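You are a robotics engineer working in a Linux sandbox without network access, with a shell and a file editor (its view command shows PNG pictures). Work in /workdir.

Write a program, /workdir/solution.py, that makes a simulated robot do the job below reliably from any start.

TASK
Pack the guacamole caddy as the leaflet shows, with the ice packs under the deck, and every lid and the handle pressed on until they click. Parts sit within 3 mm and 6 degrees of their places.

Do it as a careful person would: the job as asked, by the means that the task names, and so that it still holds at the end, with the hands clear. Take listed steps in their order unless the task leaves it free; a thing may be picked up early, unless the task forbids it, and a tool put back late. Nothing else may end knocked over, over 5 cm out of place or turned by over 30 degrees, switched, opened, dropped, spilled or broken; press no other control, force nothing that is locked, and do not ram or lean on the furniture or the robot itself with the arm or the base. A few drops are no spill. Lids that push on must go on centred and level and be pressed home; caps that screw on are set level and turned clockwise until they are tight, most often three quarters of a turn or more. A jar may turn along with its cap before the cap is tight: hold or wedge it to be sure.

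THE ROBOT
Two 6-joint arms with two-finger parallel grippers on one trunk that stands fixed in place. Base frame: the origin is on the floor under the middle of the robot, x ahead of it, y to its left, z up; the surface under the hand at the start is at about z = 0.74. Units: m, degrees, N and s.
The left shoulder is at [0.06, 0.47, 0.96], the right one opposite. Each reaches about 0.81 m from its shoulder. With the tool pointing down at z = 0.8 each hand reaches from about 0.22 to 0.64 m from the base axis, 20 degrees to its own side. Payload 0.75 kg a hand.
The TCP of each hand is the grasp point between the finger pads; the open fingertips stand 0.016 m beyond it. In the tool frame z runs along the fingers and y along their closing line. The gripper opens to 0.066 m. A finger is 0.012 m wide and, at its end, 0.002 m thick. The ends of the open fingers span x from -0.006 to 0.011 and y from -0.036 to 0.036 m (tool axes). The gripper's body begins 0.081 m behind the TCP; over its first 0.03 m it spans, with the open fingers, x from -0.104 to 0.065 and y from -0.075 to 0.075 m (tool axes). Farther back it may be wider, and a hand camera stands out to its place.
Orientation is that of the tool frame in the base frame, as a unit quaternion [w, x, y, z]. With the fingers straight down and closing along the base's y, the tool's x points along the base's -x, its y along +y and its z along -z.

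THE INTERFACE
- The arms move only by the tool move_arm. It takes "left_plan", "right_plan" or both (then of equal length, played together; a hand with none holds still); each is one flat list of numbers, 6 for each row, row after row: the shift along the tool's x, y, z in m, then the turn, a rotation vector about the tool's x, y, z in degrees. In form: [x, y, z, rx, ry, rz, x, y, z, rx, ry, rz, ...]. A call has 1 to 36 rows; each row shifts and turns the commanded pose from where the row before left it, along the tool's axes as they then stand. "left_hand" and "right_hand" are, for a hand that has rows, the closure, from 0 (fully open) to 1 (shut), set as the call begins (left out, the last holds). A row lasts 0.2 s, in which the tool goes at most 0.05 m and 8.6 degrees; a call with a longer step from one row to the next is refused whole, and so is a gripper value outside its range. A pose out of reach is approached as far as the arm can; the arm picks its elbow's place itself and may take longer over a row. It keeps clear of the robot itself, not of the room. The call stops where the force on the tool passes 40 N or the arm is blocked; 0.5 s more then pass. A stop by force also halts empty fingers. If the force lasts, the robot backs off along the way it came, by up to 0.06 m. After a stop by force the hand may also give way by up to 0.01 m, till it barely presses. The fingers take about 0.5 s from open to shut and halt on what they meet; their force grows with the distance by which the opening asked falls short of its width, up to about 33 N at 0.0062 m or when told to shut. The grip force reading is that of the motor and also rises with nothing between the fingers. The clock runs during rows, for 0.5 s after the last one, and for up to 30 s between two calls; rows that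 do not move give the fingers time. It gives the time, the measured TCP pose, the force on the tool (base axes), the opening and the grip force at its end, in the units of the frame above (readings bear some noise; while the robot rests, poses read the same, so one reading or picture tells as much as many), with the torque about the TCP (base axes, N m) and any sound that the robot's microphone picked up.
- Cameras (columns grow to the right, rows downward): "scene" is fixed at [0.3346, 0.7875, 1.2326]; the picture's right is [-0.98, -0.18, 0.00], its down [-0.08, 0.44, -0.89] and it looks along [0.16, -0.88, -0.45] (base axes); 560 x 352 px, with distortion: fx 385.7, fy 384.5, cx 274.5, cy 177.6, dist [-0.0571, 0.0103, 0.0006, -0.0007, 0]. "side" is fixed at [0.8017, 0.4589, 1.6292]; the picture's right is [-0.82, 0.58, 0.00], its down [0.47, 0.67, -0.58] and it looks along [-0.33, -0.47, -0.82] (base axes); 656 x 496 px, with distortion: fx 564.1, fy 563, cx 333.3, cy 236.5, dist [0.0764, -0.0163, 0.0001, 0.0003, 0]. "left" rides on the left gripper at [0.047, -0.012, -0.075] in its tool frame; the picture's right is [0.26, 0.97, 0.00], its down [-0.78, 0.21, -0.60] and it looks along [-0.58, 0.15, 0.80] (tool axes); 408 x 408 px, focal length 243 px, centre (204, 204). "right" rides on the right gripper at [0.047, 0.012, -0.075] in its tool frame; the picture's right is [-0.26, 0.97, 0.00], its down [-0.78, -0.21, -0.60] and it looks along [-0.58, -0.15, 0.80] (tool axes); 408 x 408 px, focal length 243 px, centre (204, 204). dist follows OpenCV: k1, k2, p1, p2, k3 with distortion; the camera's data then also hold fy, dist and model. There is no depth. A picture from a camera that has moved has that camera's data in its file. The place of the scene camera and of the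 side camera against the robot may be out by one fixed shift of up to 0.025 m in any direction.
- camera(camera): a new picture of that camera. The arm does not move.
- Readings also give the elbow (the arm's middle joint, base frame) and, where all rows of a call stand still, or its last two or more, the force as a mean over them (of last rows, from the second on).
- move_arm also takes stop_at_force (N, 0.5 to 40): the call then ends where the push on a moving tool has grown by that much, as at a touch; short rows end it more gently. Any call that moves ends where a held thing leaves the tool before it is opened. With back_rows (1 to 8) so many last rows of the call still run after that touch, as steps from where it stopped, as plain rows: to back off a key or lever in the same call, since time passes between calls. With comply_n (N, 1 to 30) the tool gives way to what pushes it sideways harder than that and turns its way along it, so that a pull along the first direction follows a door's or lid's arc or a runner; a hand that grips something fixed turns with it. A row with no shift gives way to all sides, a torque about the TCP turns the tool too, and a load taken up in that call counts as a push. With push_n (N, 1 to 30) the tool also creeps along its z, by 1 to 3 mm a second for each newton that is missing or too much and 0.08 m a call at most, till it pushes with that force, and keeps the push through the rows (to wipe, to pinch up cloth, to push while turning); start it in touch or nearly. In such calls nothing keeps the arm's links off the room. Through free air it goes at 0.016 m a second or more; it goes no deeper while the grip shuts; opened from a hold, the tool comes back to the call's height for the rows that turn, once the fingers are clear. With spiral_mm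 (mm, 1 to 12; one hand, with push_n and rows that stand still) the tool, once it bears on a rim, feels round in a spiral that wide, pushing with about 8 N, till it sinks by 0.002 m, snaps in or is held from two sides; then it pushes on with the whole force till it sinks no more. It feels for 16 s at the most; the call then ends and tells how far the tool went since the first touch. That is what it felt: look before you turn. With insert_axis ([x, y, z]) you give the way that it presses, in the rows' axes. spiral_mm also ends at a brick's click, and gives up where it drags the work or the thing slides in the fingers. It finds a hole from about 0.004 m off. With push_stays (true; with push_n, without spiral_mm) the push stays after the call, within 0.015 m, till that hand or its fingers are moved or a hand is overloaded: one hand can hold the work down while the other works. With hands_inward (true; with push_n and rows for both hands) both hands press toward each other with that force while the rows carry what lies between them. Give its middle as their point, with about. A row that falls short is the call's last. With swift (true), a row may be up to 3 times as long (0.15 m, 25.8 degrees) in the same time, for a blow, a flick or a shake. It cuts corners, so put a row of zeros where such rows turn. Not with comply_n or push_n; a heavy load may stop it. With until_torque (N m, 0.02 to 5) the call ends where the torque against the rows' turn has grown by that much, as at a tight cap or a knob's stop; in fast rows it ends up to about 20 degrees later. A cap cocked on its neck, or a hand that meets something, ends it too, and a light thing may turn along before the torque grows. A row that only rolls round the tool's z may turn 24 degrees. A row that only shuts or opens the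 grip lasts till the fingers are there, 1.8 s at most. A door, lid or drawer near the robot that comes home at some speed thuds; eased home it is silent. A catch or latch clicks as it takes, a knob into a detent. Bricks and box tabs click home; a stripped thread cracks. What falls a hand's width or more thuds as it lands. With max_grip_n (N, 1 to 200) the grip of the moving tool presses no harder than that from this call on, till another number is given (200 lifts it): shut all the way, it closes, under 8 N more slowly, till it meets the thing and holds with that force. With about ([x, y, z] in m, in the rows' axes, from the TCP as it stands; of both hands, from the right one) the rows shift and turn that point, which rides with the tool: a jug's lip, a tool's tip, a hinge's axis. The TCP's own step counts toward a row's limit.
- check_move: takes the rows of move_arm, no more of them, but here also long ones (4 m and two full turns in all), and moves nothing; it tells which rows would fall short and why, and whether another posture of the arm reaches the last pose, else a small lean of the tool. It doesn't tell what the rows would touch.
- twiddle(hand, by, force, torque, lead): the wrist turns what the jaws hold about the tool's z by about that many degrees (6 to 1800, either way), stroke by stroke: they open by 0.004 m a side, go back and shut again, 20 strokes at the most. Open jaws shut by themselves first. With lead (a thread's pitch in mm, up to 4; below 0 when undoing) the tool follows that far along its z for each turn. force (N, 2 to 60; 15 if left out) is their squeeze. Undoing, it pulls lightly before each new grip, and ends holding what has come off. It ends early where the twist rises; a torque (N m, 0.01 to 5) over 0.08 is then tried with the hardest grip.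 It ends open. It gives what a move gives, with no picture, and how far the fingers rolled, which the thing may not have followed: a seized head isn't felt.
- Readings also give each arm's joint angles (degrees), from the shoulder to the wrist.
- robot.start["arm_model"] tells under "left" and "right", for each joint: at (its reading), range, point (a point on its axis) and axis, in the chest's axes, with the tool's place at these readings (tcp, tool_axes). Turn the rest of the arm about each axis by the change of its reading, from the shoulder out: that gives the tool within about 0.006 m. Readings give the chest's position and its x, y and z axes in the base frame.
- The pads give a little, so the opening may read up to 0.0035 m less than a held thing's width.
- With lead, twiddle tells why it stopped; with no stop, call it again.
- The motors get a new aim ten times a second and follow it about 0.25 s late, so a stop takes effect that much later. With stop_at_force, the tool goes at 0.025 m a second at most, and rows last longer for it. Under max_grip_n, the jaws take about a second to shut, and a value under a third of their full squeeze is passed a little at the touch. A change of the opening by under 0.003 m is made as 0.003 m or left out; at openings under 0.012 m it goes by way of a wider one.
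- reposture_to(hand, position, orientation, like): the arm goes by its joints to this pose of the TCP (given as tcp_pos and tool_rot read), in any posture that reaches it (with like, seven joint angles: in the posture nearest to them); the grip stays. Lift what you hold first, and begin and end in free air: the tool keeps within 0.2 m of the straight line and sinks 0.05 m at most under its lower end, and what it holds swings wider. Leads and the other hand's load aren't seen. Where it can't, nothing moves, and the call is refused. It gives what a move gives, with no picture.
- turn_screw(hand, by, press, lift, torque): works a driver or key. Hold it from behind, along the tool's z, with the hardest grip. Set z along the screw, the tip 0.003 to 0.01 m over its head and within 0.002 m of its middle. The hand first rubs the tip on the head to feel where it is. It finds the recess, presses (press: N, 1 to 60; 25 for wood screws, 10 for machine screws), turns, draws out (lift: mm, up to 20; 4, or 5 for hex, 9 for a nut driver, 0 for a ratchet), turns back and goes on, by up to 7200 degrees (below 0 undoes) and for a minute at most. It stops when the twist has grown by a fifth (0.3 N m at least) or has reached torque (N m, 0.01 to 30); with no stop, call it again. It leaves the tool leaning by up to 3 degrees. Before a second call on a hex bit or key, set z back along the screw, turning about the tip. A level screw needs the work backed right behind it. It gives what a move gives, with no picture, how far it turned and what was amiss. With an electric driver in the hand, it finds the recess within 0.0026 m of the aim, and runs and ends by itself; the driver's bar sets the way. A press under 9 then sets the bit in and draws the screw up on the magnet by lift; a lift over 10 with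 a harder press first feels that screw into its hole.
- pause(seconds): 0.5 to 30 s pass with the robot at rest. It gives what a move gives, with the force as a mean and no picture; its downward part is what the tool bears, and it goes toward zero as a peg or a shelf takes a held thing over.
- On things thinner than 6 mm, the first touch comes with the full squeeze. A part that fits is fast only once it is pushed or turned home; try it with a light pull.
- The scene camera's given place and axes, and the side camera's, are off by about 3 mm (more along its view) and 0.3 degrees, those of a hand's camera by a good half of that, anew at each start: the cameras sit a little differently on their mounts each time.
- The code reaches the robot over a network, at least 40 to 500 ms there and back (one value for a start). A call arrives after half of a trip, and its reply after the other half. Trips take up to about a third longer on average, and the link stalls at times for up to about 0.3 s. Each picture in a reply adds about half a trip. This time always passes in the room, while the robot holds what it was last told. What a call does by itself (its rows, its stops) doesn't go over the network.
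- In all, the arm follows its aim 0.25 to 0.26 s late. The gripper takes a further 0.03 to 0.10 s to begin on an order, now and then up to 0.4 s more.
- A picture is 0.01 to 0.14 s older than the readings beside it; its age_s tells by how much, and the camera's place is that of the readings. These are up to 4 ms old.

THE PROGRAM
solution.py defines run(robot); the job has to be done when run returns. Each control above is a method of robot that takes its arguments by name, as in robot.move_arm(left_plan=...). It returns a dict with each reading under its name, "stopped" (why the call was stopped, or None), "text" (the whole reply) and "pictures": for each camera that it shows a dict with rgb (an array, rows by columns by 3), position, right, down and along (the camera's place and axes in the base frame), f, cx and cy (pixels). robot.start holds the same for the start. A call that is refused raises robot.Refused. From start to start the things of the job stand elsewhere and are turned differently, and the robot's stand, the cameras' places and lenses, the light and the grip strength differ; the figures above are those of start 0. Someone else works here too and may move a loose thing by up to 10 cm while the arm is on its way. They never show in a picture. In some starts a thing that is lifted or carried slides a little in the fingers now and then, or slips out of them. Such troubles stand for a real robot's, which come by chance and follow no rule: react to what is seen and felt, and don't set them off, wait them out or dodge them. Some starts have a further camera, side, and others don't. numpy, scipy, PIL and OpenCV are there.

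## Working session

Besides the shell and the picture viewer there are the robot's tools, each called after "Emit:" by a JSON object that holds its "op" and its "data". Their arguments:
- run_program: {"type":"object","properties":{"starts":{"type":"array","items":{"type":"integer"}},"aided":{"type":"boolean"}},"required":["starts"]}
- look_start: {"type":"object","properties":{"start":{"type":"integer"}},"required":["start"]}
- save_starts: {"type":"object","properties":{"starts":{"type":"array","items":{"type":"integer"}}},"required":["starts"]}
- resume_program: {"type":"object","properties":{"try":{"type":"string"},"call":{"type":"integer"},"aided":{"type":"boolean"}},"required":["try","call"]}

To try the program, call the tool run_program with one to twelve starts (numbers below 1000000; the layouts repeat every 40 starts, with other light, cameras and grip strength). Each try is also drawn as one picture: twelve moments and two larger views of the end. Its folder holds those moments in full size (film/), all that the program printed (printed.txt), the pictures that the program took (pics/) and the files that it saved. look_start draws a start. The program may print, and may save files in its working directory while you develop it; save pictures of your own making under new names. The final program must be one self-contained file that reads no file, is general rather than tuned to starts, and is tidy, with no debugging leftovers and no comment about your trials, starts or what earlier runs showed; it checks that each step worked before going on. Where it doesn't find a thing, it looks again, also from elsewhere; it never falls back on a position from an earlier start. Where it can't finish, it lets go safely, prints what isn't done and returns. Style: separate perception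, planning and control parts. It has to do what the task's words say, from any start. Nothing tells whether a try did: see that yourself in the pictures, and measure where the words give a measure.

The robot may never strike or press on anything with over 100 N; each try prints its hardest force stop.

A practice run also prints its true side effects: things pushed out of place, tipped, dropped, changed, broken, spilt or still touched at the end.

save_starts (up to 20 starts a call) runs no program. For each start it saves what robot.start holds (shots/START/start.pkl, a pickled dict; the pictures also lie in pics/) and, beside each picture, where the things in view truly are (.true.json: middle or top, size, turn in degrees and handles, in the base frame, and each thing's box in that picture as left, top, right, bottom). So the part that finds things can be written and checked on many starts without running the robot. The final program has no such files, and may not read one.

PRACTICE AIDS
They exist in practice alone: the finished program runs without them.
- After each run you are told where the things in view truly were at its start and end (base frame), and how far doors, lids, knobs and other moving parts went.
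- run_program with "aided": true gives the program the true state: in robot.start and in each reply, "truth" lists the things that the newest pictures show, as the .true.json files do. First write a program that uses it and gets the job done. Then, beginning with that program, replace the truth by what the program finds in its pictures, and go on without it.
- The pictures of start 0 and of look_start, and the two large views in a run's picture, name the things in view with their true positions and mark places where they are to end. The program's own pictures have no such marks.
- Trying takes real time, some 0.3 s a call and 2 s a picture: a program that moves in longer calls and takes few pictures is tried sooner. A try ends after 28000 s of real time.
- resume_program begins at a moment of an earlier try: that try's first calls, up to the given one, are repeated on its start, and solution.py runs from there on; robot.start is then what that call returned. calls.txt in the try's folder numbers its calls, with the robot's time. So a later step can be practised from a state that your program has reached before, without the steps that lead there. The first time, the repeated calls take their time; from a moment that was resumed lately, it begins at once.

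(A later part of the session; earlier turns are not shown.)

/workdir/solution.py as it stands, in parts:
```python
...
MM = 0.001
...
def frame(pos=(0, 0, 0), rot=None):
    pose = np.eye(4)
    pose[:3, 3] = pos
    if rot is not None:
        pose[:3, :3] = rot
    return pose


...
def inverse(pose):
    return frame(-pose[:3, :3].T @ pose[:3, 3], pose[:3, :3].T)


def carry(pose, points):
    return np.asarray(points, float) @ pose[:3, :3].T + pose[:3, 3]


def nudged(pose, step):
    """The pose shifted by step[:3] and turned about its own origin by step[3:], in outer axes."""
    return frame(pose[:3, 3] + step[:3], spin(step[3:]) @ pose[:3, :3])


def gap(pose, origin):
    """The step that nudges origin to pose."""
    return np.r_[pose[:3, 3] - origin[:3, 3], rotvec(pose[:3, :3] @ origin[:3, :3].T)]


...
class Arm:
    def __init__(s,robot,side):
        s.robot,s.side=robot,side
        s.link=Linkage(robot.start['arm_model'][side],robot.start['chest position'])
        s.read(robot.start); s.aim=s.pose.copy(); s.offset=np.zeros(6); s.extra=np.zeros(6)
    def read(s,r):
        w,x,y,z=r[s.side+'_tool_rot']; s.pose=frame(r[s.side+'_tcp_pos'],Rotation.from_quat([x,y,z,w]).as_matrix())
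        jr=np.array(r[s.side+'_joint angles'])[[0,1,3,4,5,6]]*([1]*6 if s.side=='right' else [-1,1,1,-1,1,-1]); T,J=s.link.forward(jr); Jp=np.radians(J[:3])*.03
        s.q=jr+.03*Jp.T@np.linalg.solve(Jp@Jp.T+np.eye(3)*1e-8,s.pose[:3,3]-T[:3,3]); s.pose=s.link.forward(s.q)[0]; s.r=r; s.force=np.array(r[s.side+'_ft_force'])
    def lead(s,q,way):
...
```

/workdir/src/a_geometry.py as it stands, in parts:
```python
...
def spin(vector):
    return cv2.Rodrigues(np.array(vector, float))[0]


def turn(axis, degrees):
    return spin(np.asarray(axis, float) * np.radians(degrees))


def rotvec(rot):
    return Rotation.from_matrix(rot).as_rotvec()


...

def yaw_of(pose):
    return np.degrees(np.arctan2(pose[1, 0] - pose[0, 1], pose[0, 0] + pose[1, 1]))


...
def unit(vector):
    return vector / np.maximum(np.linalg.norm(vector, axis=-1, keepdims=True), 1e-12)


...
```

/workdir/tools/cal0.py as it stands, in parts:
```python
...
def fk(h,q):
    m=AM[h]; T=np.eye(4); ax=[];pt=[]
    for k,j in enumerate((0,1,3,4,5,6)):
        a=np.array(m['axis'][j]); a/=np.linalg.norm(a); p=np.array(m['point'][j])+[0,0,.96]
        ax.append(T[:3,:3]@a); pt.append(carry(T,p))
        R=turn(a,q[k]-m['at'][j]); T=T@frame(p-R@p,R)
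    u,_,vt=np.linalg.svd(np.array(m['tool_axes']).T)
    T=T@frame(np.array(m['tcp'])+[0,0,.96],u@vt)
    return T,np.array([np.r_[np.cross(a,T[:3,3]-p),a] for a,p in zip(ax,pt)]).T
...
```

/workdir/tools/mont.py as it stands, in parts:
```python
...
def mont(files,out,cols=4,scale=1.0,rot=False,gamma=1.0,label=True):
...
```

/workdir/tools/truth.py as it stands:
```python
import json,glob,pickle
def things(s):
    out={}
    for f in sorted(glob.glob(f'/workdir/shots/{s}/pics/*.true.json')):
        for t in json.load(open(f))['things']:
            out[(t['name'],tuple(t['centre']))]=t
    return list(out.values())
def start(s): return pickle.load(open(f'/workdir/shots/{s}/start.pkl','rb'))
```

View /workdir/view/a.png

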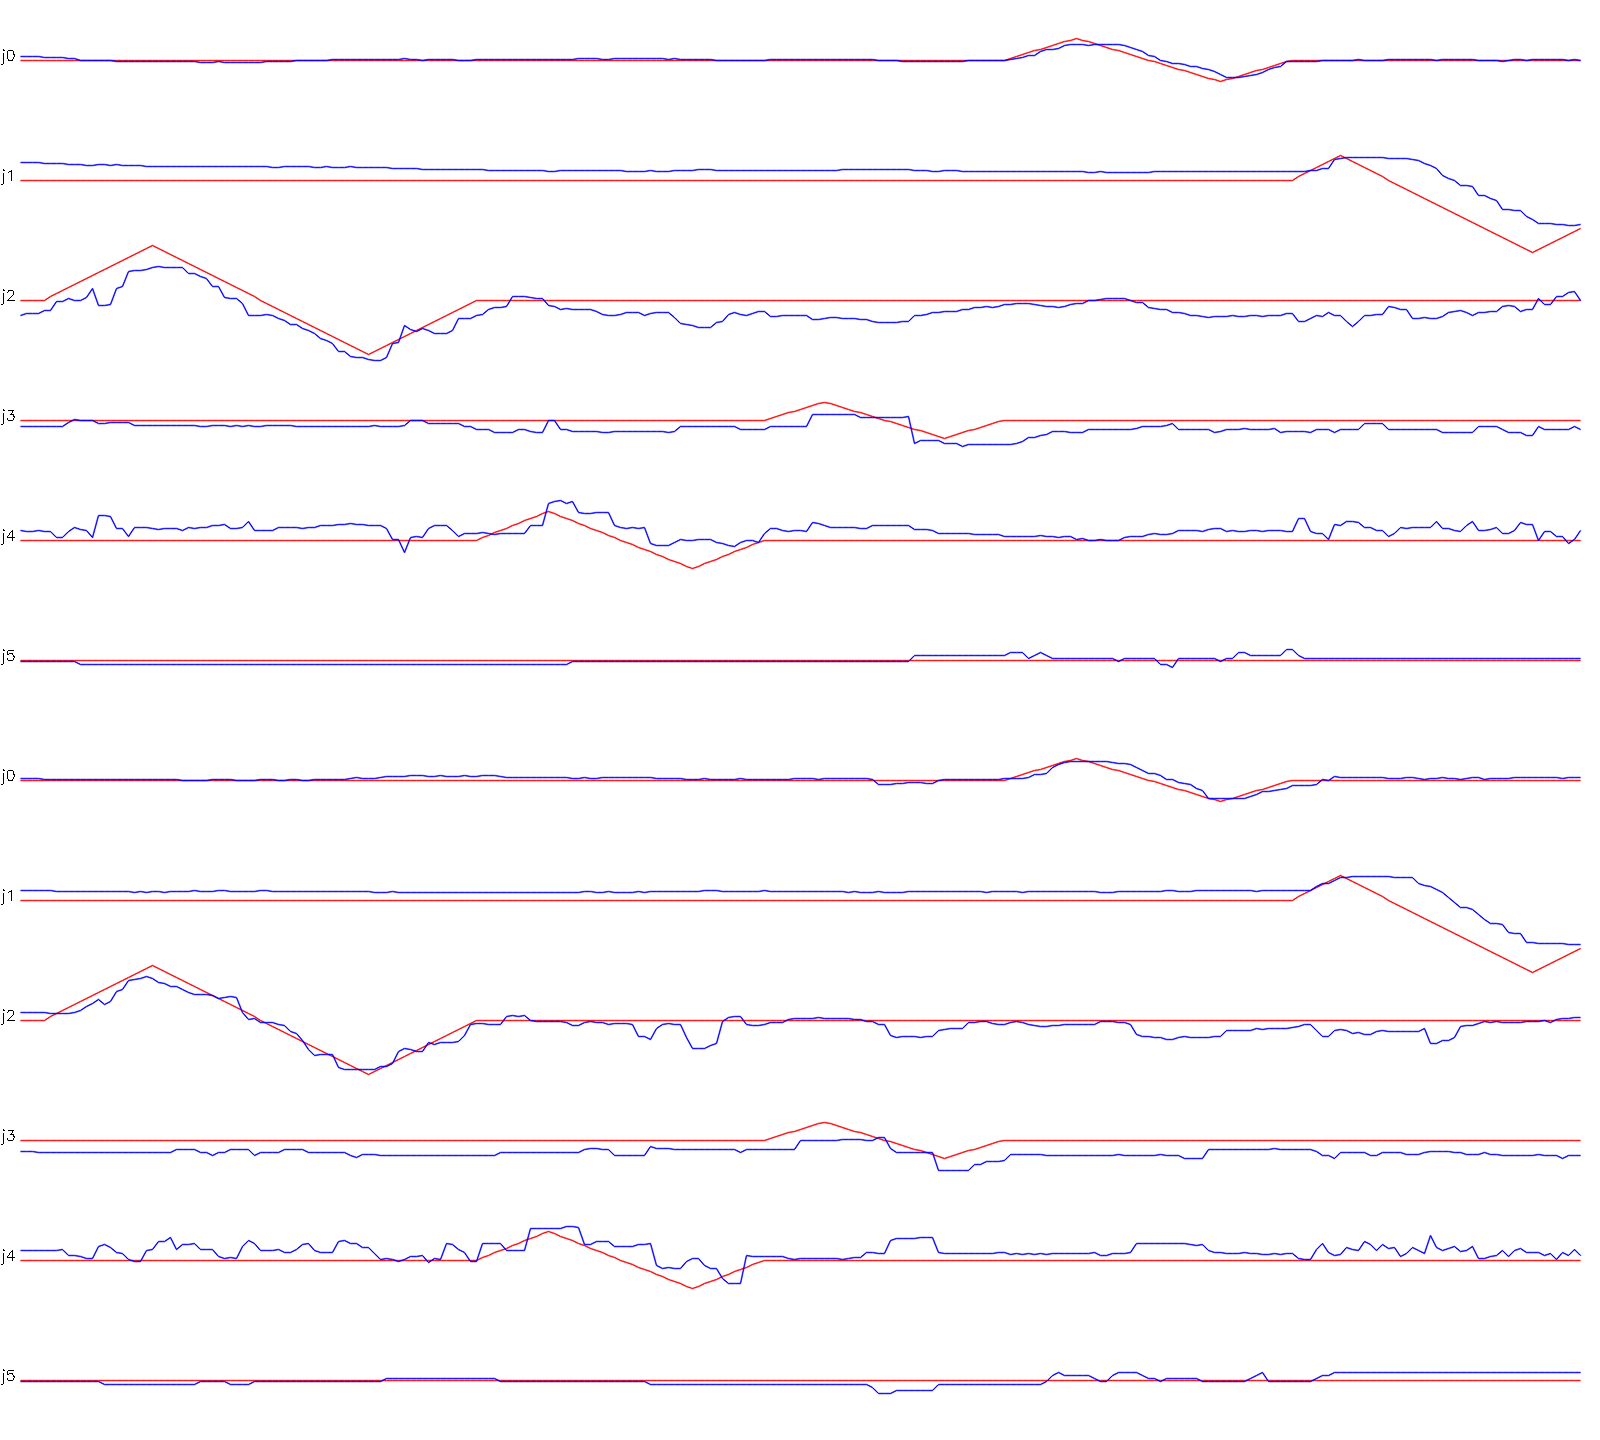

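```bash
cd /workdir; cat > /tmp/b.py <<'E'
import sys; sys.path.insert(0,'/workdir/tools')
exec(open('/workdir/solution.py').read())
import truth
np.set_printoptions(linewidth=220,suppress=True,precision=2)
for side in('right','left'):
    out=[]
    for s in range(40):
        st=truth.start(s)
        class R: start=st
        a=Arm(R,side); c=st['pictures'][side]
        u,_,vt=np.linalg.svd(np.stack([c['right'],c['down'],c['along']],1)); m=inverse(a.pose)@frame(c['position'],u@vt)
        if s==0: m0=m; print(m.round(4))
        g=cv2.GaussianBlur(c['rgb'].max(2).astype(np.float32),(0,0),.8); dark=(g<52).astype(np.uint8); dark=cv2.morphologyEx(dark,cv2.MORPH_OPEN,np.ones((3,3)))
        n,lab,stt,_=cv2.connectedComponentsWithStats(dark); big=np.isin(lab,[i for i in range(1,n) if stt[i,4]>3000])
        ys,xs=np.nonzero(big); L=xs<204
        tips=[]
        for k,sg in((L,1),(~L,-1)):
            i=np.argmax(sg*xs[k]*.6-ys[k]); tips+= [xs[k][i],ys[k][i]]
        pr=[]
        for y in(-.033,.033):
            p=carry(inverse(m),[.006,y,.016]); pr+=list(p[:2]/p[2]*c['f']+204)
        out.append(np.r_[m[:3,3]*1000,np.degrees(gap(m,m0)[3:]),tips,pr,c['f']])
    out=np.array(out); print(out[:12]); print(out.mean(0),'\n',out.std(0),'\n resid sd',(out[:,6:10]-out[:,10:14]).std(0), 1.48*np.median(np.abs(out[:,6:10]-np.median(out[:,6:10],0)),0))
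E
python3 /tmp/b.py
python3 - <<'E'
import sys; sys.path.insert(0,'/workdir/tools')
import pickle,cv2,numpy as np
from mont import mont
L=pickle.load(open('/workdir/runs/007_start0/log.pkl','rb'))
ims=[p['pic']['rgb'][...,::-1] for p in L['pics'] if p['tag']=='w']
mont(ims,'/workdir/view/a.png',3,1.3,False,.5)
E
```

```text
[[-0.26 -0.77 -0.58  0.05]
 [ 0.97 -0.21 -0.15  0.01]
 [-0.   -0.6   0.8  -0.08]
 [ 0.    0.    0.    1.  ]]
[[ 47.32  11.8  -75.69   0.     0.     0.   120.   177.   278.   138.   127.41 172.51 283.71 133.99 242.8 ]
 [ 48.19  12.62 -75.64  -0.01   0.08   0.06 121.   175.   281.   139.   126.73 175.09 281.91 136.93 242.8 ]
 [ 48.04  12.44 -75.47   0.1    0.04   0.06 126.   180.   279.   142.   127.25 174.57 282.92 136.37 242.8 ]
 [ 48.63  13.7  -74.62   0.16   0.04   0.01 124.   165.   283.   124.   124.77 177.21 280.46 139.45 242.8 ]
 [ 47.31  13.2  -75.67   0.1   -0.01   0.11 124.   173.   306.   111.   125.03 173.17 280.7  134.63 242.8 ]
 [ 47.83  12.34 -75.63   0.1    0.15  -0.12 121.   171.   286.   131.   127.02 174.15 282.76 136.39 242.8 ]
 [ 47.05  11.87 -75.11   0.16   0.02   0.02 123.   172.   280.   134.   127.31 172.48 284.63 133.85 242.8 ]
 [ 47.16  12.82 -75.5    0.1   -0.     0.04 123.   173.   280.   133.   125.44 172.81 281.66 134.3  242.8 ]
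 [ 46.68  11.9  -75.41  -0.03   0.07   0.08 120.   173.   280.   132.   126.54 172.03 283.61 132.98 242.8 ]
 [ 46.47  12.82 -75.4    0.1    0.08   0.11 124.   174.   309.   114.   124.94 171.98 281.8  133.   242.8 ]
 [ 47.69  12.71 -75.34   0.12  -0.02   0.05 121.   169.   285.   128.   126.2  173.89 282.25 135.57 242.8 ]
 [ 47.23  11.94 -75.71   0.04   0.    -0.02 121.   170.   288.   133.   127.15 172.29 283.47 133.84 242.8 ]]
[ 47.25  12.55 -75.55   0.09   0.05   0.01 122.83 171.2  289.   129.9  126.1  172.96 282.31 134.55 242.8 ] 
 [ 0.55  0.53  0.22  0.06  0.06  0.06  3.25  6.19 14.7  12.    1.11  1.26  1.29  1.52  0.  ] 
 resid sd [ 3.49  6.3  15.08 11.8 ] [2.96 2.96 3.7  4.44]
[[ 0.26 -0.78 -0.58  0.05]
 [ 0.97  0.21  0.15 -0.01]
 [-0.   -0.6   0.8  -0.08]
 [ 0.    0.    0.    1.  ]]
[[ 46.36 -12.4  -76.4    0.     0.     0.   129.   119.   285.   167.   125.82 131.71 281.77 170.31 242.8 ]
 [ 47.49 -13.22 -76.01  -0.03  -0.07   0.07 122.   133.   282.   173.   127.55 135.07 282.73 172.98 242.8 ]
 [ 46.96 -13.2  -75.64  -0.01  -0.02   0.03 119.   129.   277.   170.   127.3  134.33 283.34 172.64 242.8 ]
 [ 47.98 -12.93 -76.05   0.12  -0.07  -0.04 122.   126.   282.   169.   127.18 136.   281.91 174.14 242.8 ]
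 [ 47.7  -13.2  -75.85   0.07  -0.08   0.03 123.   130.   283.   171.   127.7  135.68 282.85 173.74 242.8 ]
 [ 46.9  -12.99 -76.18   0.07  -0.02  -0.04 124.   135.   287.   177.   127.36 133.48 282.8  171.98 242.8 ]
 [ 46.38 -12.39 -75.83   0.01  -0.11   0.04 126.   131.   279.   170.   125.58 131.84 282.31 170.53 242.8 ]
 [ 47.59 -12.48 -75.74   0.11  -0.08  -0.03 119.   132.   278.   172.   125.88 135.01 281.55 173.42 242.8 ]
 [ 46.67 -11.93 -76.09  -0.04  -0.07   0.04 122.   126.   290.   168.   124.23 132.14 280.61 170.62 242.8 ]
 [ 47.51 -11.76 -76.07   0.06   0.02   0.02 119.   126.   282.   169.   123.99 134.53 279.66 172.76 242.8 ]
 [ 47.   -13.07 -75.85   0.05  -0.14   0.04 121.   126.   280.   164.   127.47 133.63 283.31 172.02 242.8 ]
 [ 46.76 -12.95 -75.97  -0.04  -0.08  -0.05 119.   128.   281.   169.   126.68 132.95 282.6  171.51 242.8 ]]
[ 47.17 -12.59 -76.     0.04  -0.06  -0.   124.92 130.5  283.25 170.7  126.13 133.89 281.82 172.28 242.8 ] 
 [0.51 0.5  0.16 0.06 0.06 0.05 9.18 4.84 3.24 2.79 1.3  1.29 1.12 1.11 0.  ] 
 resid sd [9.47 4.94 3.54 2.86] [4.44 5.92 2.96 2.96]
```

View /workdir/view/a.png

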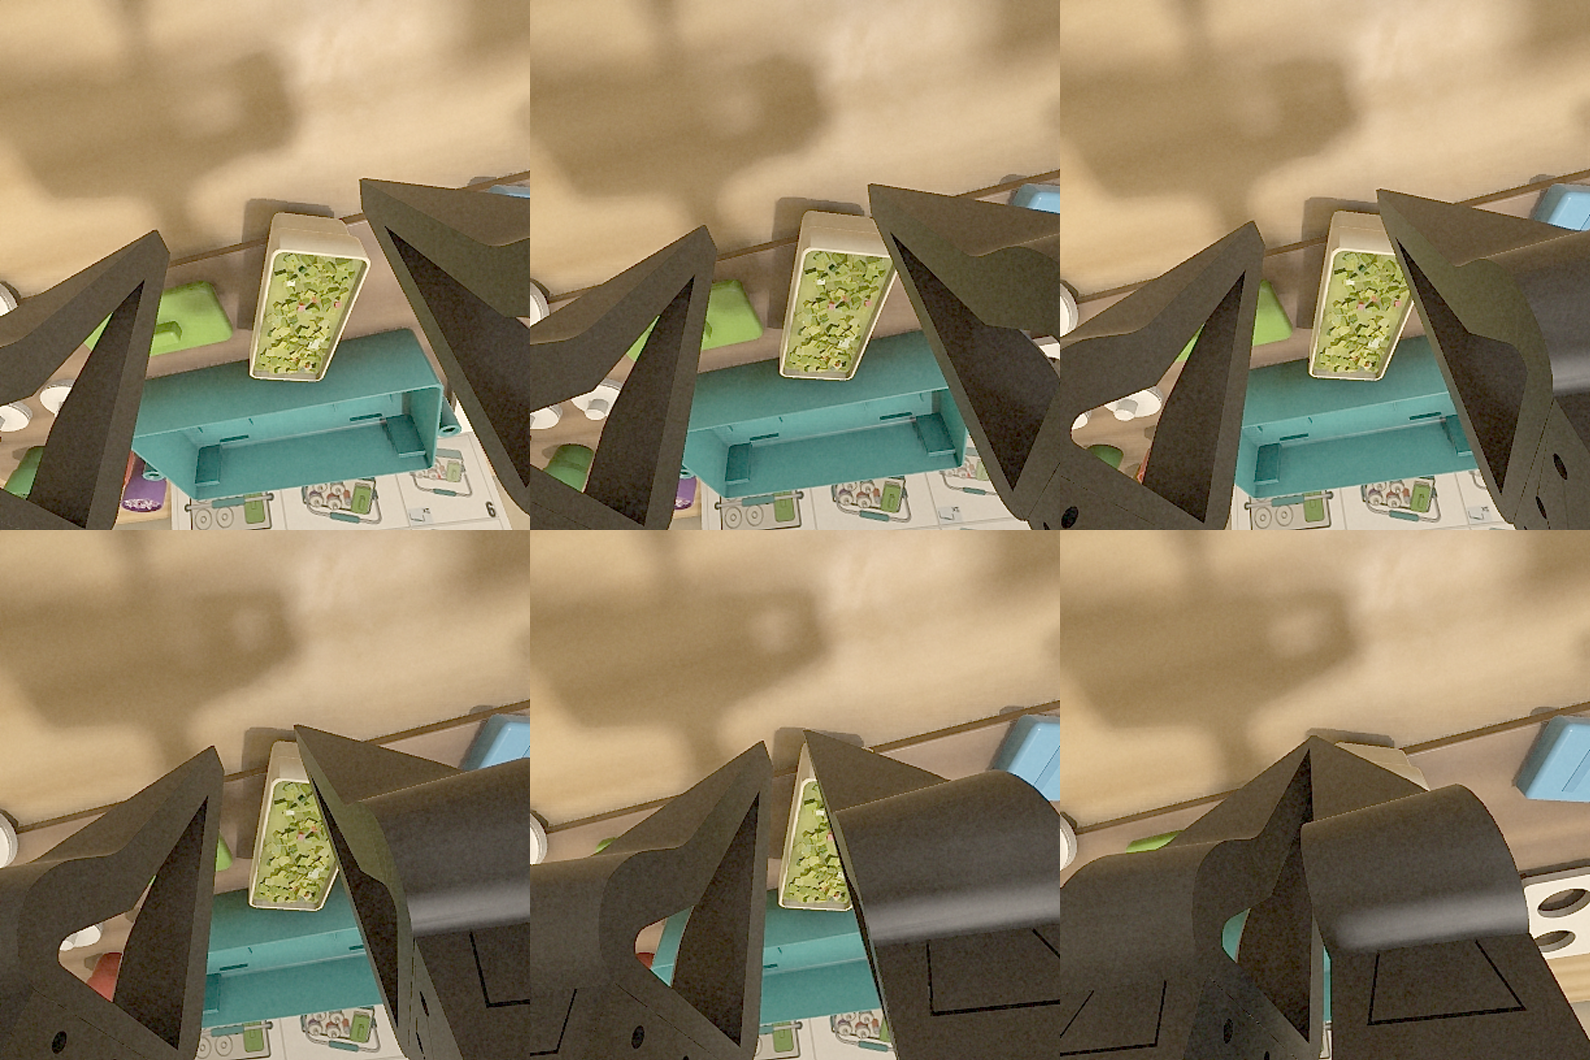

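```bash
cd /workdir; cat > /tmp/b.py <<'E'
import sys; sys.path.insert(0,'/workdir/tools')
exec(open('/workdir/solution.py').read())
import truth
from mont import mont
np.set_printoptions(linewidth=220,suppress=True,precision=2)
L=pickle.load(open('/workdir/runs/007_start0/log.pkl','rb'))
M={}
for side,sg in(('right',1),('left',-1)):
    ms=[]
    for s in range(40):
        st=truth.start(s)
        class R: start=st
        a=Arm(R,side); c=st['pictures'][side]
        u,_,vt=np.linalg.svd(np.stack([c['right'],c['down'],c['along']],1)); ms.append(inverse(a.pose)@frame(c['position'],u@vt))
    M[side]=nudged(ms[0],np.mean([gap(m,ms[0]) for m in ms],0)); print(M[side].round(4))
F=np.array([(8,0,16),(8,2,16),(-3,0,16),(-3,2,16),(-30,3,-48),(-30,29,-48),(25,3,-48),(25,24,-46),(26,24,-60),(20,30,-48),(26,3,-60),(-30,3,-70),(-30,29,-70)])*MM
ims=[]
def ov(im,side,w,sc=2):
    im=cv2.resize((255*(im/255.)**.6).astype(np.uint8),None,fx=sc,fy=sc,interpolation=cv2.INTER_CUBIC)
    for sg in(1,-1):
        p=carry(inverse(M[side]),(F+[0,w/2,0])*[1,sg,1]); uv=(p[:,:2]/p[:,2:]*242.8+204)*sc-.5
        cv2.polylines(im,[cv2.convexHull((uv*16).astype(np.int32))],True,(0,0,255),1,cv2.LINE_AA,4)
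    return im
for side in('right','left'):
    ims.append(ov(np.median([truth.start(s)['pictures'][side]['rgb'][...,::-1] for s in range(40)],0),side,.0659))
for p in [p for p in L['pics'] if p['tag']=='w'][1:][::1]:
    if abs(p['read']['right_gripper_width']-.04)>.002: ims.append(ov(p['pic']['rgb'][...,::-1],'right',p['read']['right_gripper_width']))
mont([i[160:] for i in ims],'/workdir/view/a.png',2,1)
E
python3 /tmp/b.py
```

```text
[[-0.26 -0.78 -0.58  0.05]
 [ 0.97 -0.21 -0.15  0.01]
 [-0.   -0.6   0.8  -0.08]
 [ 0.    0.    0.    1.  ]]
[[ 0.26 -0.78 -0.58  0.05]
 [ 0.97  0.21  0.15 -0.01]
 [ 0.   -0.6   0.8  -0.08]
 [ 0.    0.    0.    1.  ]]
```

View /workdir/view/a.png

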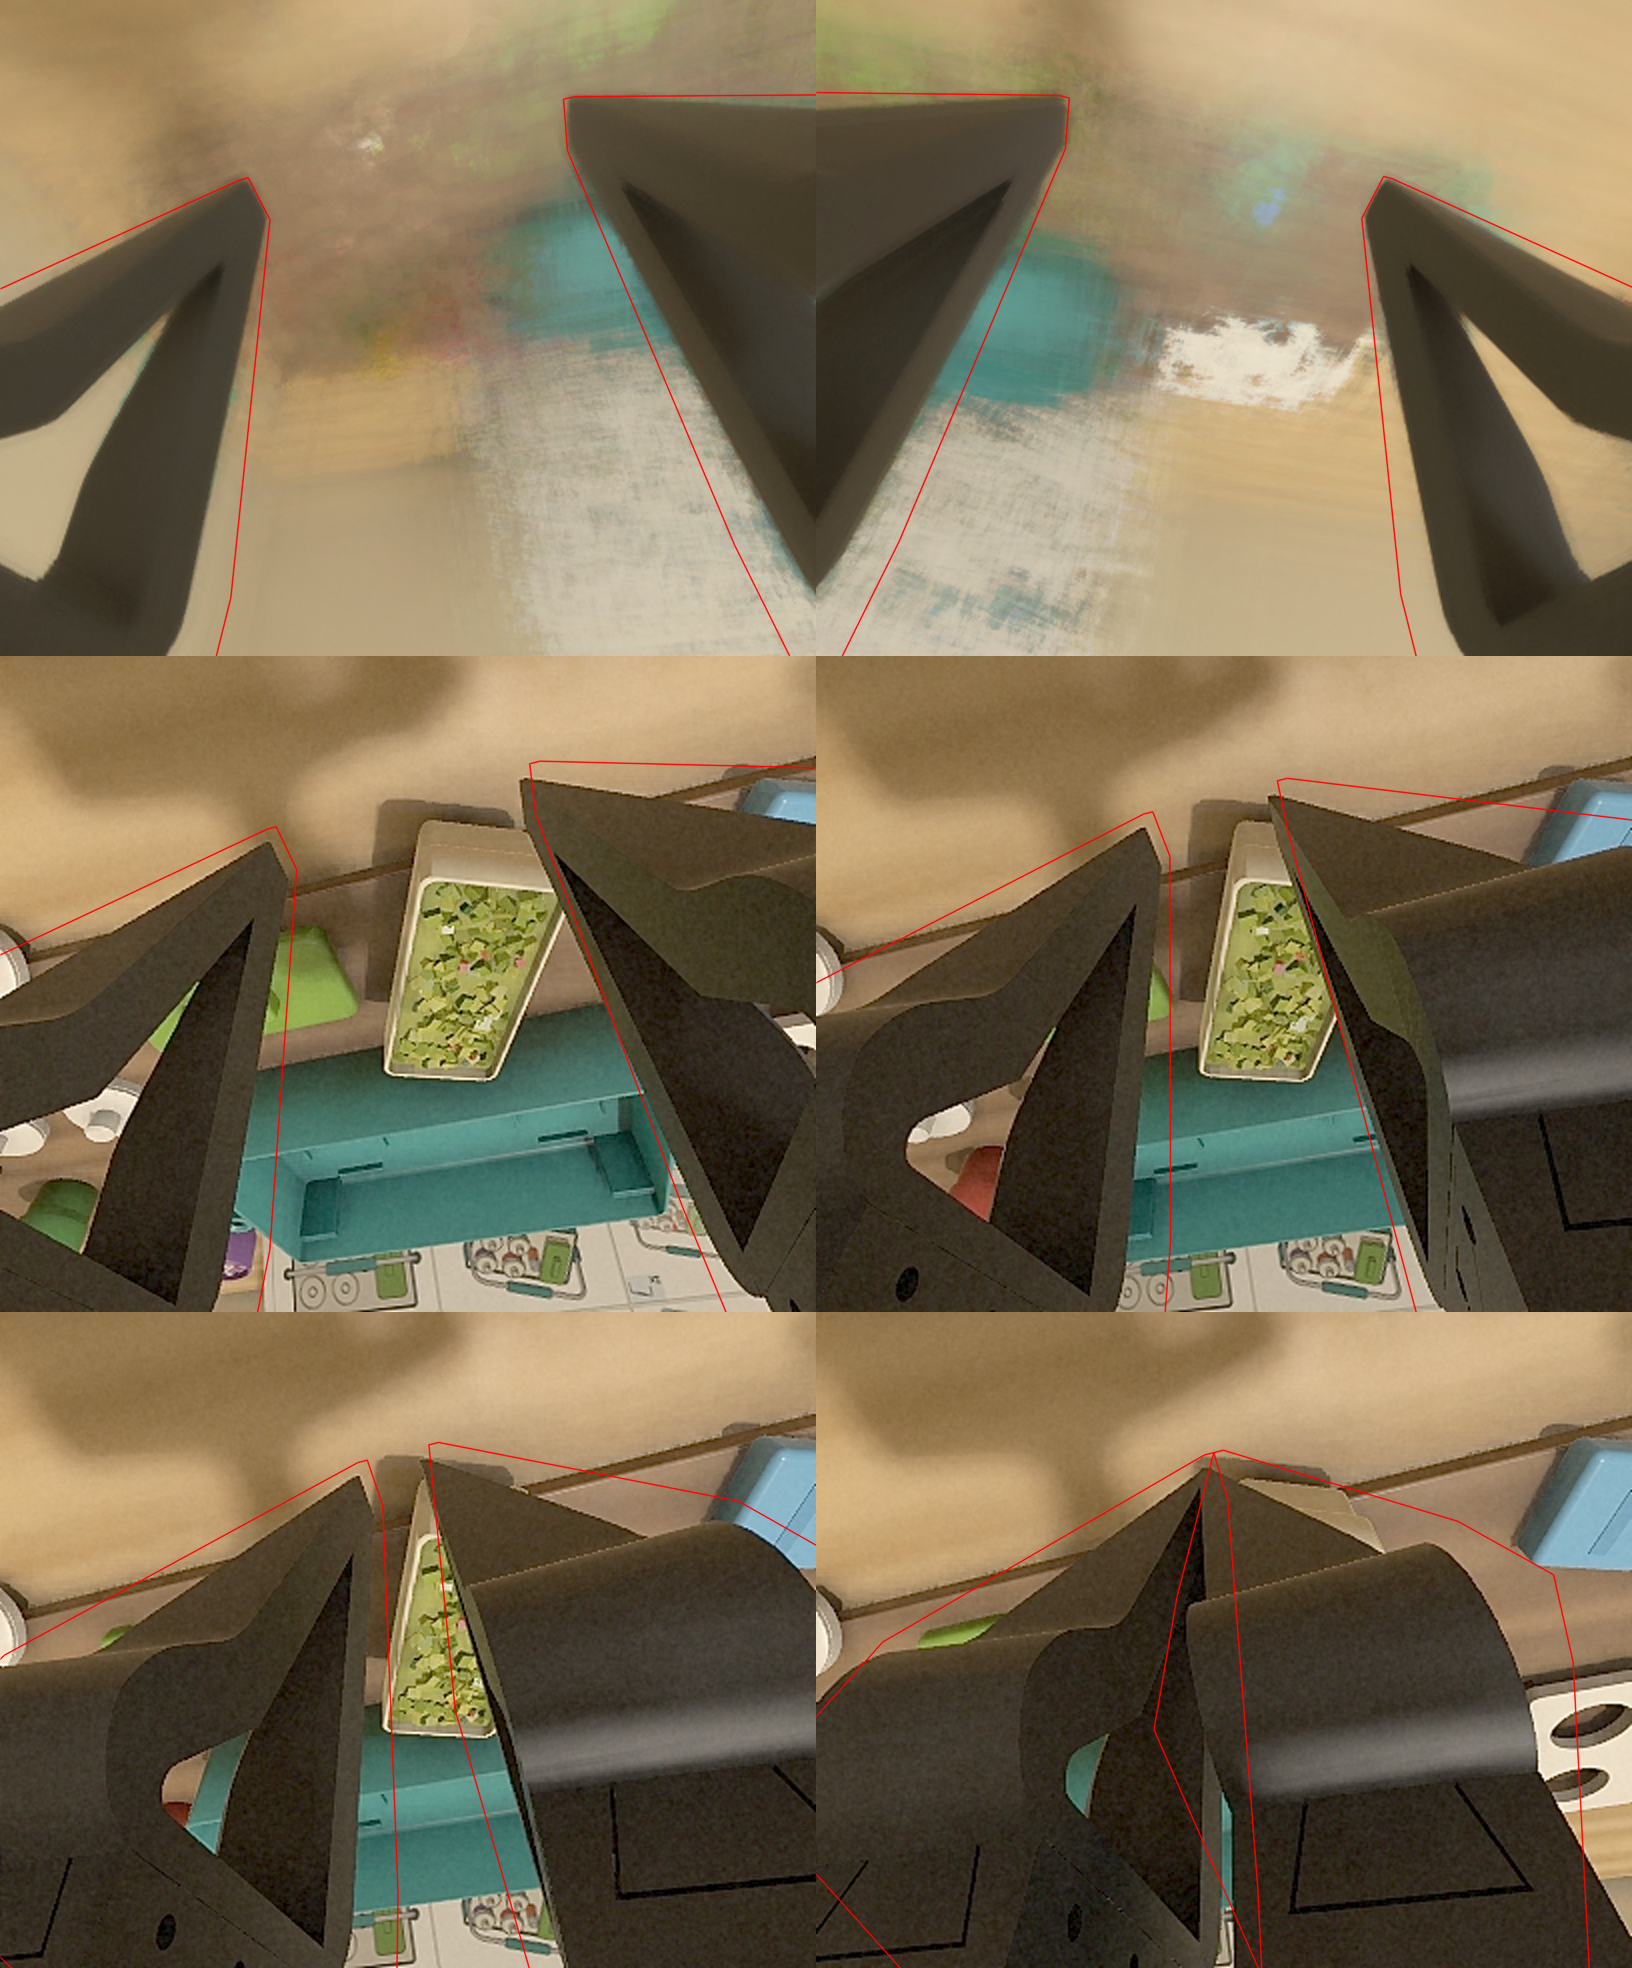

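```bash
cd /workdir
cat > src/e_arm.py <<'E'


# ======================================================================
# Control: one arm
# ======================================================================


class Linkage:
    """Kinematics of an arm. Angles are in degrees: waist, shoulder, elbow, forearm, pitch, roll."""

    USED = [0, 1, 3, 4, 5, 6]

    def __init__(self, model, chest):
        point = np.array(model["point"])
        upper, fore = point[3] - point[1], point[5] - point[3]
        self.shoulder = np.array(chest) + point[1]
        self.upper, self.fore = np.linalg.norm(upper), np.linalg.norm(fore)
        self.hand = np.linalg.norm(model["tcp"] - point[5])
        self.bend = np.degrees(np.arctan2(upper[:2] @ unit(fore[:2]), upper[2])) - model["at"][1]
        self.links = (0 * Z, self.upper * turn(Y, self.bend)[:, 2], 0 * Z, self.fore * Z, 0 * Z, self.hand * Z)
        self.low, self.high = (np.array(model["range"])[self.USED] + [8, -8]).T
        self.low[[2, 4]] = self.bend + 23, 15
        pose = frame(np.array(chest) + model["tcp"], np.array(model["tool_axes"]).T)
        axes = self.forward(self.solve(pose))[1][3:].T
        self.signs = np.sign((axes * np.array(model["axis"])[self.USED]).sum(1))

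    def forward(self, q):
        """The tool's pose, and how it moves for each radian of each joint."""
        rot, place, axes, points = np.eye(3), self.shoulder, [], []
        for axis, angle, link in zip((Z, Y, Y, Z, Y, Z), q, self.links):
            axes.append(rot @ axis)
            points.append(place)
            rot = rot @ turn(axis, angle)
            place = place + rot @ link
        return frame(place, rot), np.hstack([np.cross(axes, place - np.array(points)), axes]).T

    def solve(self, pose):
        """The elbow-up angles for a pose; one that is too far gets a straight arm."""
        x, y, z = pose[:3, 3] - self.hand * pose[:3, 2] - self.shoulder
        span = np.clip(np.sqrt(x * x + y * y + z * z), 0.05, self.upper + self.fore - MM)
        bearing, slope = np.degrees([np.arctan2(y, x), np.arctan2(np.hypot(x, y), z)])
        up, down = (np.degrees(np.arccos((a * a + span * span - b * b) / (2 * a * span)))
                    for a, b in ((self.upper, self.fore), (self.fore, self.upper)))
        wrist = (turn(Z, bearing) @ turn(Y, slope + down)).T @ pose[:3, :3]
        hand = np.arctan2(wrist[1, 2], wrist[0, 2]), np.arccos(np.clip(wrist[2, 2], -1, 1)), \
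            np.arctan2(wrist[2, 1], -wrist[2, 0])
        return np.array([bearing, slope - up - self.bend, up + down + self.bend, *np.degrees(hand)])

    def slack(self, q):
        """How many degrees the angles stay off the ends of their useful range."""
        return np.minimum(q - self.low, self.high - q).min(-1)


class Friction:
    """Learns by how many degrees each joint's aim has to lead it before it moves."""

    SCATTER = np.array([0.1, 0.16, 0.25, 0.18, 0.2, 0.18])

    def __init__(self):
        self.learnt = np.zeros((6, 2))
        self.cov = np.array([np.diag([0.2, half * 0.25]) ** 2 for half in self.band(np.zeros(6))[1]])

    @staticmethod
    def band(q):
        shoulder = 0.85 + 0.011 * q[1]
        return np.array([0, 0.55 - shoulder, 0.15, 0.1, -0.2, 0]), np.array([0.17, shoulder, 0.47, 0.1, 0.17, 0.12])

    def lead(self, q, way):
        middle, half = self.band(q)
        return middle + self.learnt[:, 0] + way * np.maximum(half + self.learnt[:, 1], 0.3 * half)

    def doubt(self, degrees):
        self.cov[:, 0, 0] += degrees ** 2

    def learn(self, way, shortfall):
        for j in np.flatnonzero(way):
            row = np.array([1, way[j]])
            gain = self.cov[j] @ row / (row @ self.cov[j] @ row + self.SCATTER[j] ** 2)
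            self.learnt[j] += gain * np.clip(shortfall[j], -0.8, 0.8)
            self.cov[j] -= np.outer(gain, row @ self.cov[j])


class Arm:
    """Moves one hand to true poses, making up for the errors of its readings and for friction.

    error holds what the pictures tell: joint offsets (6), a twist of the hand (6), a shift of the
    arm's foot (3) and a small twist that is only valid near the present posture (6)."""

    STIFFNESS = np.array([135, 240, 320, 30, 120, 8.0])
    SPREAD = np.r_[np.radians([1.5, 1.5, 1.5, 2, 2, 2.5]), [1.5 * MM] * 3, np.radians([0.4] * 3), [2 * MM] * 3,
                   [0.6 * MM] * 3, np.radians([0.15] * 3)]

    def __init__(self, robot, side):
        self.robot, self.side = robot, side
        self.linkage = Linkage(robot.start["arm_model"][side], robot.start["chest position"])
        self.friction = Friction()
        self.error = np.zeros(len(self.SPREAD))
        self.clicks = 0
        self.read(robot.start)
        self.aim = self.linkage.forward(self.q)[0]
        self.mount = inverse(self.aim) @ camera_pose(robot.start["pictures"][side])
        self.lens = self.mount.copy()

    def read(self, reply):
        q = np.array(reply[self.side + "_joint angles"])[Linkage.USED] * self.linkage.signs
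        pose, motion = self.linkage.forward(q)
        shift = np.radians(motion[:3])
        miss = reply[self.side + "_tcp_pos"] - pose[:3, 3]
        self.q = q + shift.T @ np.linalg.solve(shift @ shift.T + 1e-5 * np.eye(3), miss)
        self.width = reply[self.side + "_gripper_width"]
        self.force = np.array(reply[self.side + "_ft_force"])
        self.stopped = reply["stopped"]
        self.clicks += "click" in reply["text"]

    def picture(self):
        picture = self.robot.camera(camera=self.side)["pictures"][self.side]
        self.q = self.linkage.solve(camera_pose(picture) @ inverse(self.mount))
        return picture

    def locate(self, q):
        """The true pose at these readings, and how it moves with each entry of error."""
        pose, motion = self.linkage.forward(q + np.degrees(self.error[:6]))
        pose = nudged(pose @ nudged(np.eye(4), self.error[6:12]), self.drift())
        return pose, np.hstack([motion, np.kron(np.eye(2), pose[:3, :3]), np.eye(6)[:, :3], np.eye(6)])

    def drift(self):
        return self.error[15:] + np.r_[self.error[12:15], 0, 0, 0]

    def world(self):
        return self.locate(self.q)[0]

    def joints(self, pose):
        pose = nudged(pose, -self.drift()) @ inverse(nudged(np.eye(4), self.error[6:12]))
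        return self.linkage.solve(pose) - np.degrees(self.error[:6])

    def path(self, start, end, step):
        """Poses from start to end, about step apart, that turn the way round that the wrist allows."""
        change = self.joints(end) - self.joints(start)
        swing = change[0] - change[5]
        rest = rotvec(start[:3, :3].T @ turn(Z, -swing) @ end[:3, :3])
        wrists = [pose[:3, 3] - self.linkage.hand * pose[:3, 2] for pose in (start, end)]
        length = max(np.linalg.norm(end[:3, 3] - start[:3, 3]), 0.3 * np.linalg.norm(gap(end, start)[3:]),
                     0.3 * np.radians(abs(swing)) * (abs(swing) > 90))
        poses = []
        for t in np.linspace(0, 1, int(length / step) + 2)[1:]:
            rot = turn(Z, swing * t) @ start[:3, :3] @ spin(rest * t)
            poses.append(frame(wrists[0] + (wrists[1] - wrists[0]) * t + self.linkage.hand * rot[:, 2], rot))
        return poses

    def send(self, aims, **options):
        """Plays a list of joint aims as rows of move_arm."""
        rows = []
        for q in aims:
            step = gap(self.linkage.forward(q)[0], self.aim)
            count = int(max(np.linalg.norm(step[:3]) / 0.049, np.degrees(np.linalg.norm(step[3:])) / 8.4)) + 1
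            for _ in range(count):
                back = self.aim[:3, :3].T
                rows.append(np.r_[back @ step[:3], np.degrees(back @ step[3:])] / count)
                self.aim = nudged(self.aim, step / count)
        for chunk in np.array_split(rows, (len(rows) + 35) // 36):
            self.read(self.robot.move_arm(**{self.side + "_plan": chunk.ravel().tolist()}, **options))
            if self.stopped:
                self.aim = self.linkage.forward(self.q)[0]
                self.friction.doubt(0.5)
                return

    def drive(self, track, touching=False):
        """Takes the joints along a track, each aim leading by its friction, and then lets them rest."""
        way, held, ways = np.zeros(6), self.q, []
        for q in track:
            moving = np.abs(q - held) > 0.03
            way, held = np.where(moving, np.sign(q - held), way), np.where(moving, q, held)
            ways.append(way)
        aims = [q + self.friction.lead(q, w) for q, w in zip([self.q, *track], [ways[0], *ways])]
        rest = track[-1] + self.friction.lead(track[-1], way * [0.6, 0.5, 0.5, 1, 1, 1])
        self.friction.doubt(0.03 + min(0.004 * np.abs(track[-1] - self.q).max(), 0.15))
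        self.send(aims + [aims[-1], rest])
        if not (touching or self.stopped):
            self.friction.learn(way, track[-1] - self.q)

    def follow(self, poses, touching=False):
        """Goes through the poses, easing into the last."""
        track = [self.joints(pose) for pose in poses]
        last = track[-1] - ([self.q] + track)[-2]
        if np.abs(last).max() > 1.5:
            track[-1:] = [track[-1] - last * share for share in (0.4, 0.1, 0)]
        self.drive(track, touching)

    def glide(self, goal, step=0.02, touching=False):
        self.follow(self.path(self.world(), goal, step), touching)

    def trim(self, goal, focus, touching=False):
        """A short move that brings the focus (a point in the tool's frame) to where it lies at the goal.

        Small corrections are left to the wrist, which has the least friction."""
        pose, motion = self.locate(self.q)
        free = np.abs(self.joints(goal) - self.q) > [0.2, 0.12, 0.6, -1, -1, -1]
        weigh = transport(pose[:3, :3] @ focus) / np.repeat([0.3 * MM, 0.008], 3)[:, None]
        change = np.zeros(6)
        change[free] = np.linalg.lstsq(weigh @ motion[:, :6][:, free], weigh @ gap(goal, pose), rcond=None)[0]
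        change = np.degrees(change) * (np.abs(change) > np.radians(0.05))
        count = int(np.linalg.norm(goal[:3, 3] - pose[:3, 3]) / (6 * MM)) + 1
        self.drive([self.q + change * (k + 1) / count for k in range(count)], touching)

    def press(self, newtons, point):
        """Pushes straight down through a point of the base frame for a moment, then lets off."""
        pose, motion = self.locate(self.q)
        torque = -(transport(point - pose[:3, 3]) @ motion[:, :6])[2]
        way = np.clip(torque / 0.03, -1, 1)
        aims = [self.q + self.friction.lead(self.q, way) + np.degrees(torque * newtons * share / self.STIFFNESS)
                for share in (0, 0.25, 0.5, 0.75, 1, 1, 1, 0.5)]
        self.send(aims + [self.q + self.friction.lead(self.q, 0)])

    def jaws(self, opening, squeeze=200):
        still = [self.q + self.friction.lead(self.q, 0)]
        closure = float(np.clip(1 - opening / WIDEST, 0, 1))
        self.send(still * 4, max_grip_n=squeeze, **{self.side + "_hand": closure})
E
python3 - <<'E'
s=open('/workdir/src/a_geometry.py').read()
s=s.replace('''def yaw_of(pose):''','''def transport(offset):
    """Turns a small step of a body, given at its origin, into the step at this offset from it."""
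    matrix = np.eye(6)
    matrix[:3, 3:] = np.cross(np.eye(3), offset).T
    return matrix


def pointing(pos, azimuth=0.0, pitch=0.0, lean=0.0):
    """A tool pose: fingers down, tipped forward by pitch and sideways by lean, the camera facing the azimuth."""
    return frame(pos, turn(Z, azimuth) @ turn(Y, 180 - pitch) @ turn(X, lean))


def yaw_of(pose):''')
open('/workdir/src/a_geometry.py','w').write(s)
E
cat > exp/survey.py <<'E'

import pickle
WIDEST=.066
def camera_pose(picture):
    u, _, v = np.linalg.svd(np.stack([picture["right"], picture["down"], picture["along"]], 1))
    return frame(picture["position"], u @ v)
def run(robot):
    np.set_printoptions(linewidth=200,suppress=True,precision=2)
    R=Arm(robot,'right'); L=Arm(robot,'left'); out=[]
    for a,P in ((L,[(.30,.06,1.04,0,8),(.44,.06,1.0,0,16),(.50,.26,1.0,0,10),(.30,.33,1.04,0,8)]),(R,[(.30,-.42,1.04,0,8),(.50,-.42,1.0,0,10),(.48,-.18,1.0,10,12),(.30,-.17,1.04,0,8),(.42,-.33,.88,0,5),(.44,-.12,.89,30,10)])):
        for p in P:
            g=pointing(p[:3],*p[3:]); a.glide(g,.04); d=gap(a.world(),g); print(a.side,a.q,a.linkage.slack(a.q).round(1),d[:3]*1000,np.degrees(d[3:]))
            r=robot.camera(camera=a.side); out.append(dict(side=a.side,pic=r['pictures'][a.side],truth=r.get('truth'),width=a.width,q=a.q))
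    pickle.dump(dict(pics=out,start=robot.start),open('log.pkl','wb'))
E
cat src/a_geometry.py src/e_arm.py exp/survey.py > solution.py
python3 -c "
exec(open('solution.py').read())
import sys; sys.path.insert(0,'tools'); import truth
class R: start=truth.start(0)
for h in ('right','left'):
    a=Arm(R,h); print(a.q, a.linkage.signs,a.linkage.low,a.linkage.high)
    for p in [(.30,.06,1.04,0,8),(.44,.06,1.0,0,16),(.50,.26,1.0,0,10),(.30,.33,1.04,0,8)] if h=='left' else [(.30,-.42,1.04,0,8),(.50,-.42,1.0,0,10),(.48,-.18,1.0,10,12),(.30,-.17,1.04,0,8),(.42,-.33,.88,0,5),(.44,-.12,.89,30,10)]: print(a.joints(pointing(p[:3],*p[3:])).round(1))
print(transport(np.array([1.,0,0]))@[0,0,0,0,0,1])
"
```

```text
[2.57249090e+01 1.04095762e+01 8.66239289e+01 1.21244678e-02
 8.37124533e+01 2.56000000e+01] [1. 1. 1. 1. 1. 1.] [-167.          -96.           34.23102887 -167.           15.
 -167.        ] [167.  62. 170. 167. 118. 167.]
[ 13.3 -26.7 120.   -1.9  79.   13.5]
[ 7.  10.3 88.9 -1.3 70.9  7.4]
[36.7 23.3 69.9 -5.5 76.1 27.6]
[54.7  1.7 92.2 -6.6 81.5 55.5]
[ 22.2  11.5 111.4  -2.4  52.4  23.6]
[43.6 29.9 80.3 -2.7 60.1 14.7]
[-55.30456187  33.56643973  49.83394657  -0.10172828  97.49506717
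 -55.2       ] [-1.  1.  1. -1.  1. -1.] [-167.          -96.           34.22098277 -167.           15.
 -167.        ] [167.  62. 170. 167. 118. 167.]
[-62.6  20.8  65.7   7.1  89.8 -62.4]
[-51.6  35.9  49.6  12.5  84.5 -51.7]
[-27.4  19.8  75.1   4.7  76.2 -28.2]
[-33.4 -19.6 114.4   4.5  78.6 -34. ]
[0. 1. 0. 0. 0. 1.]
```

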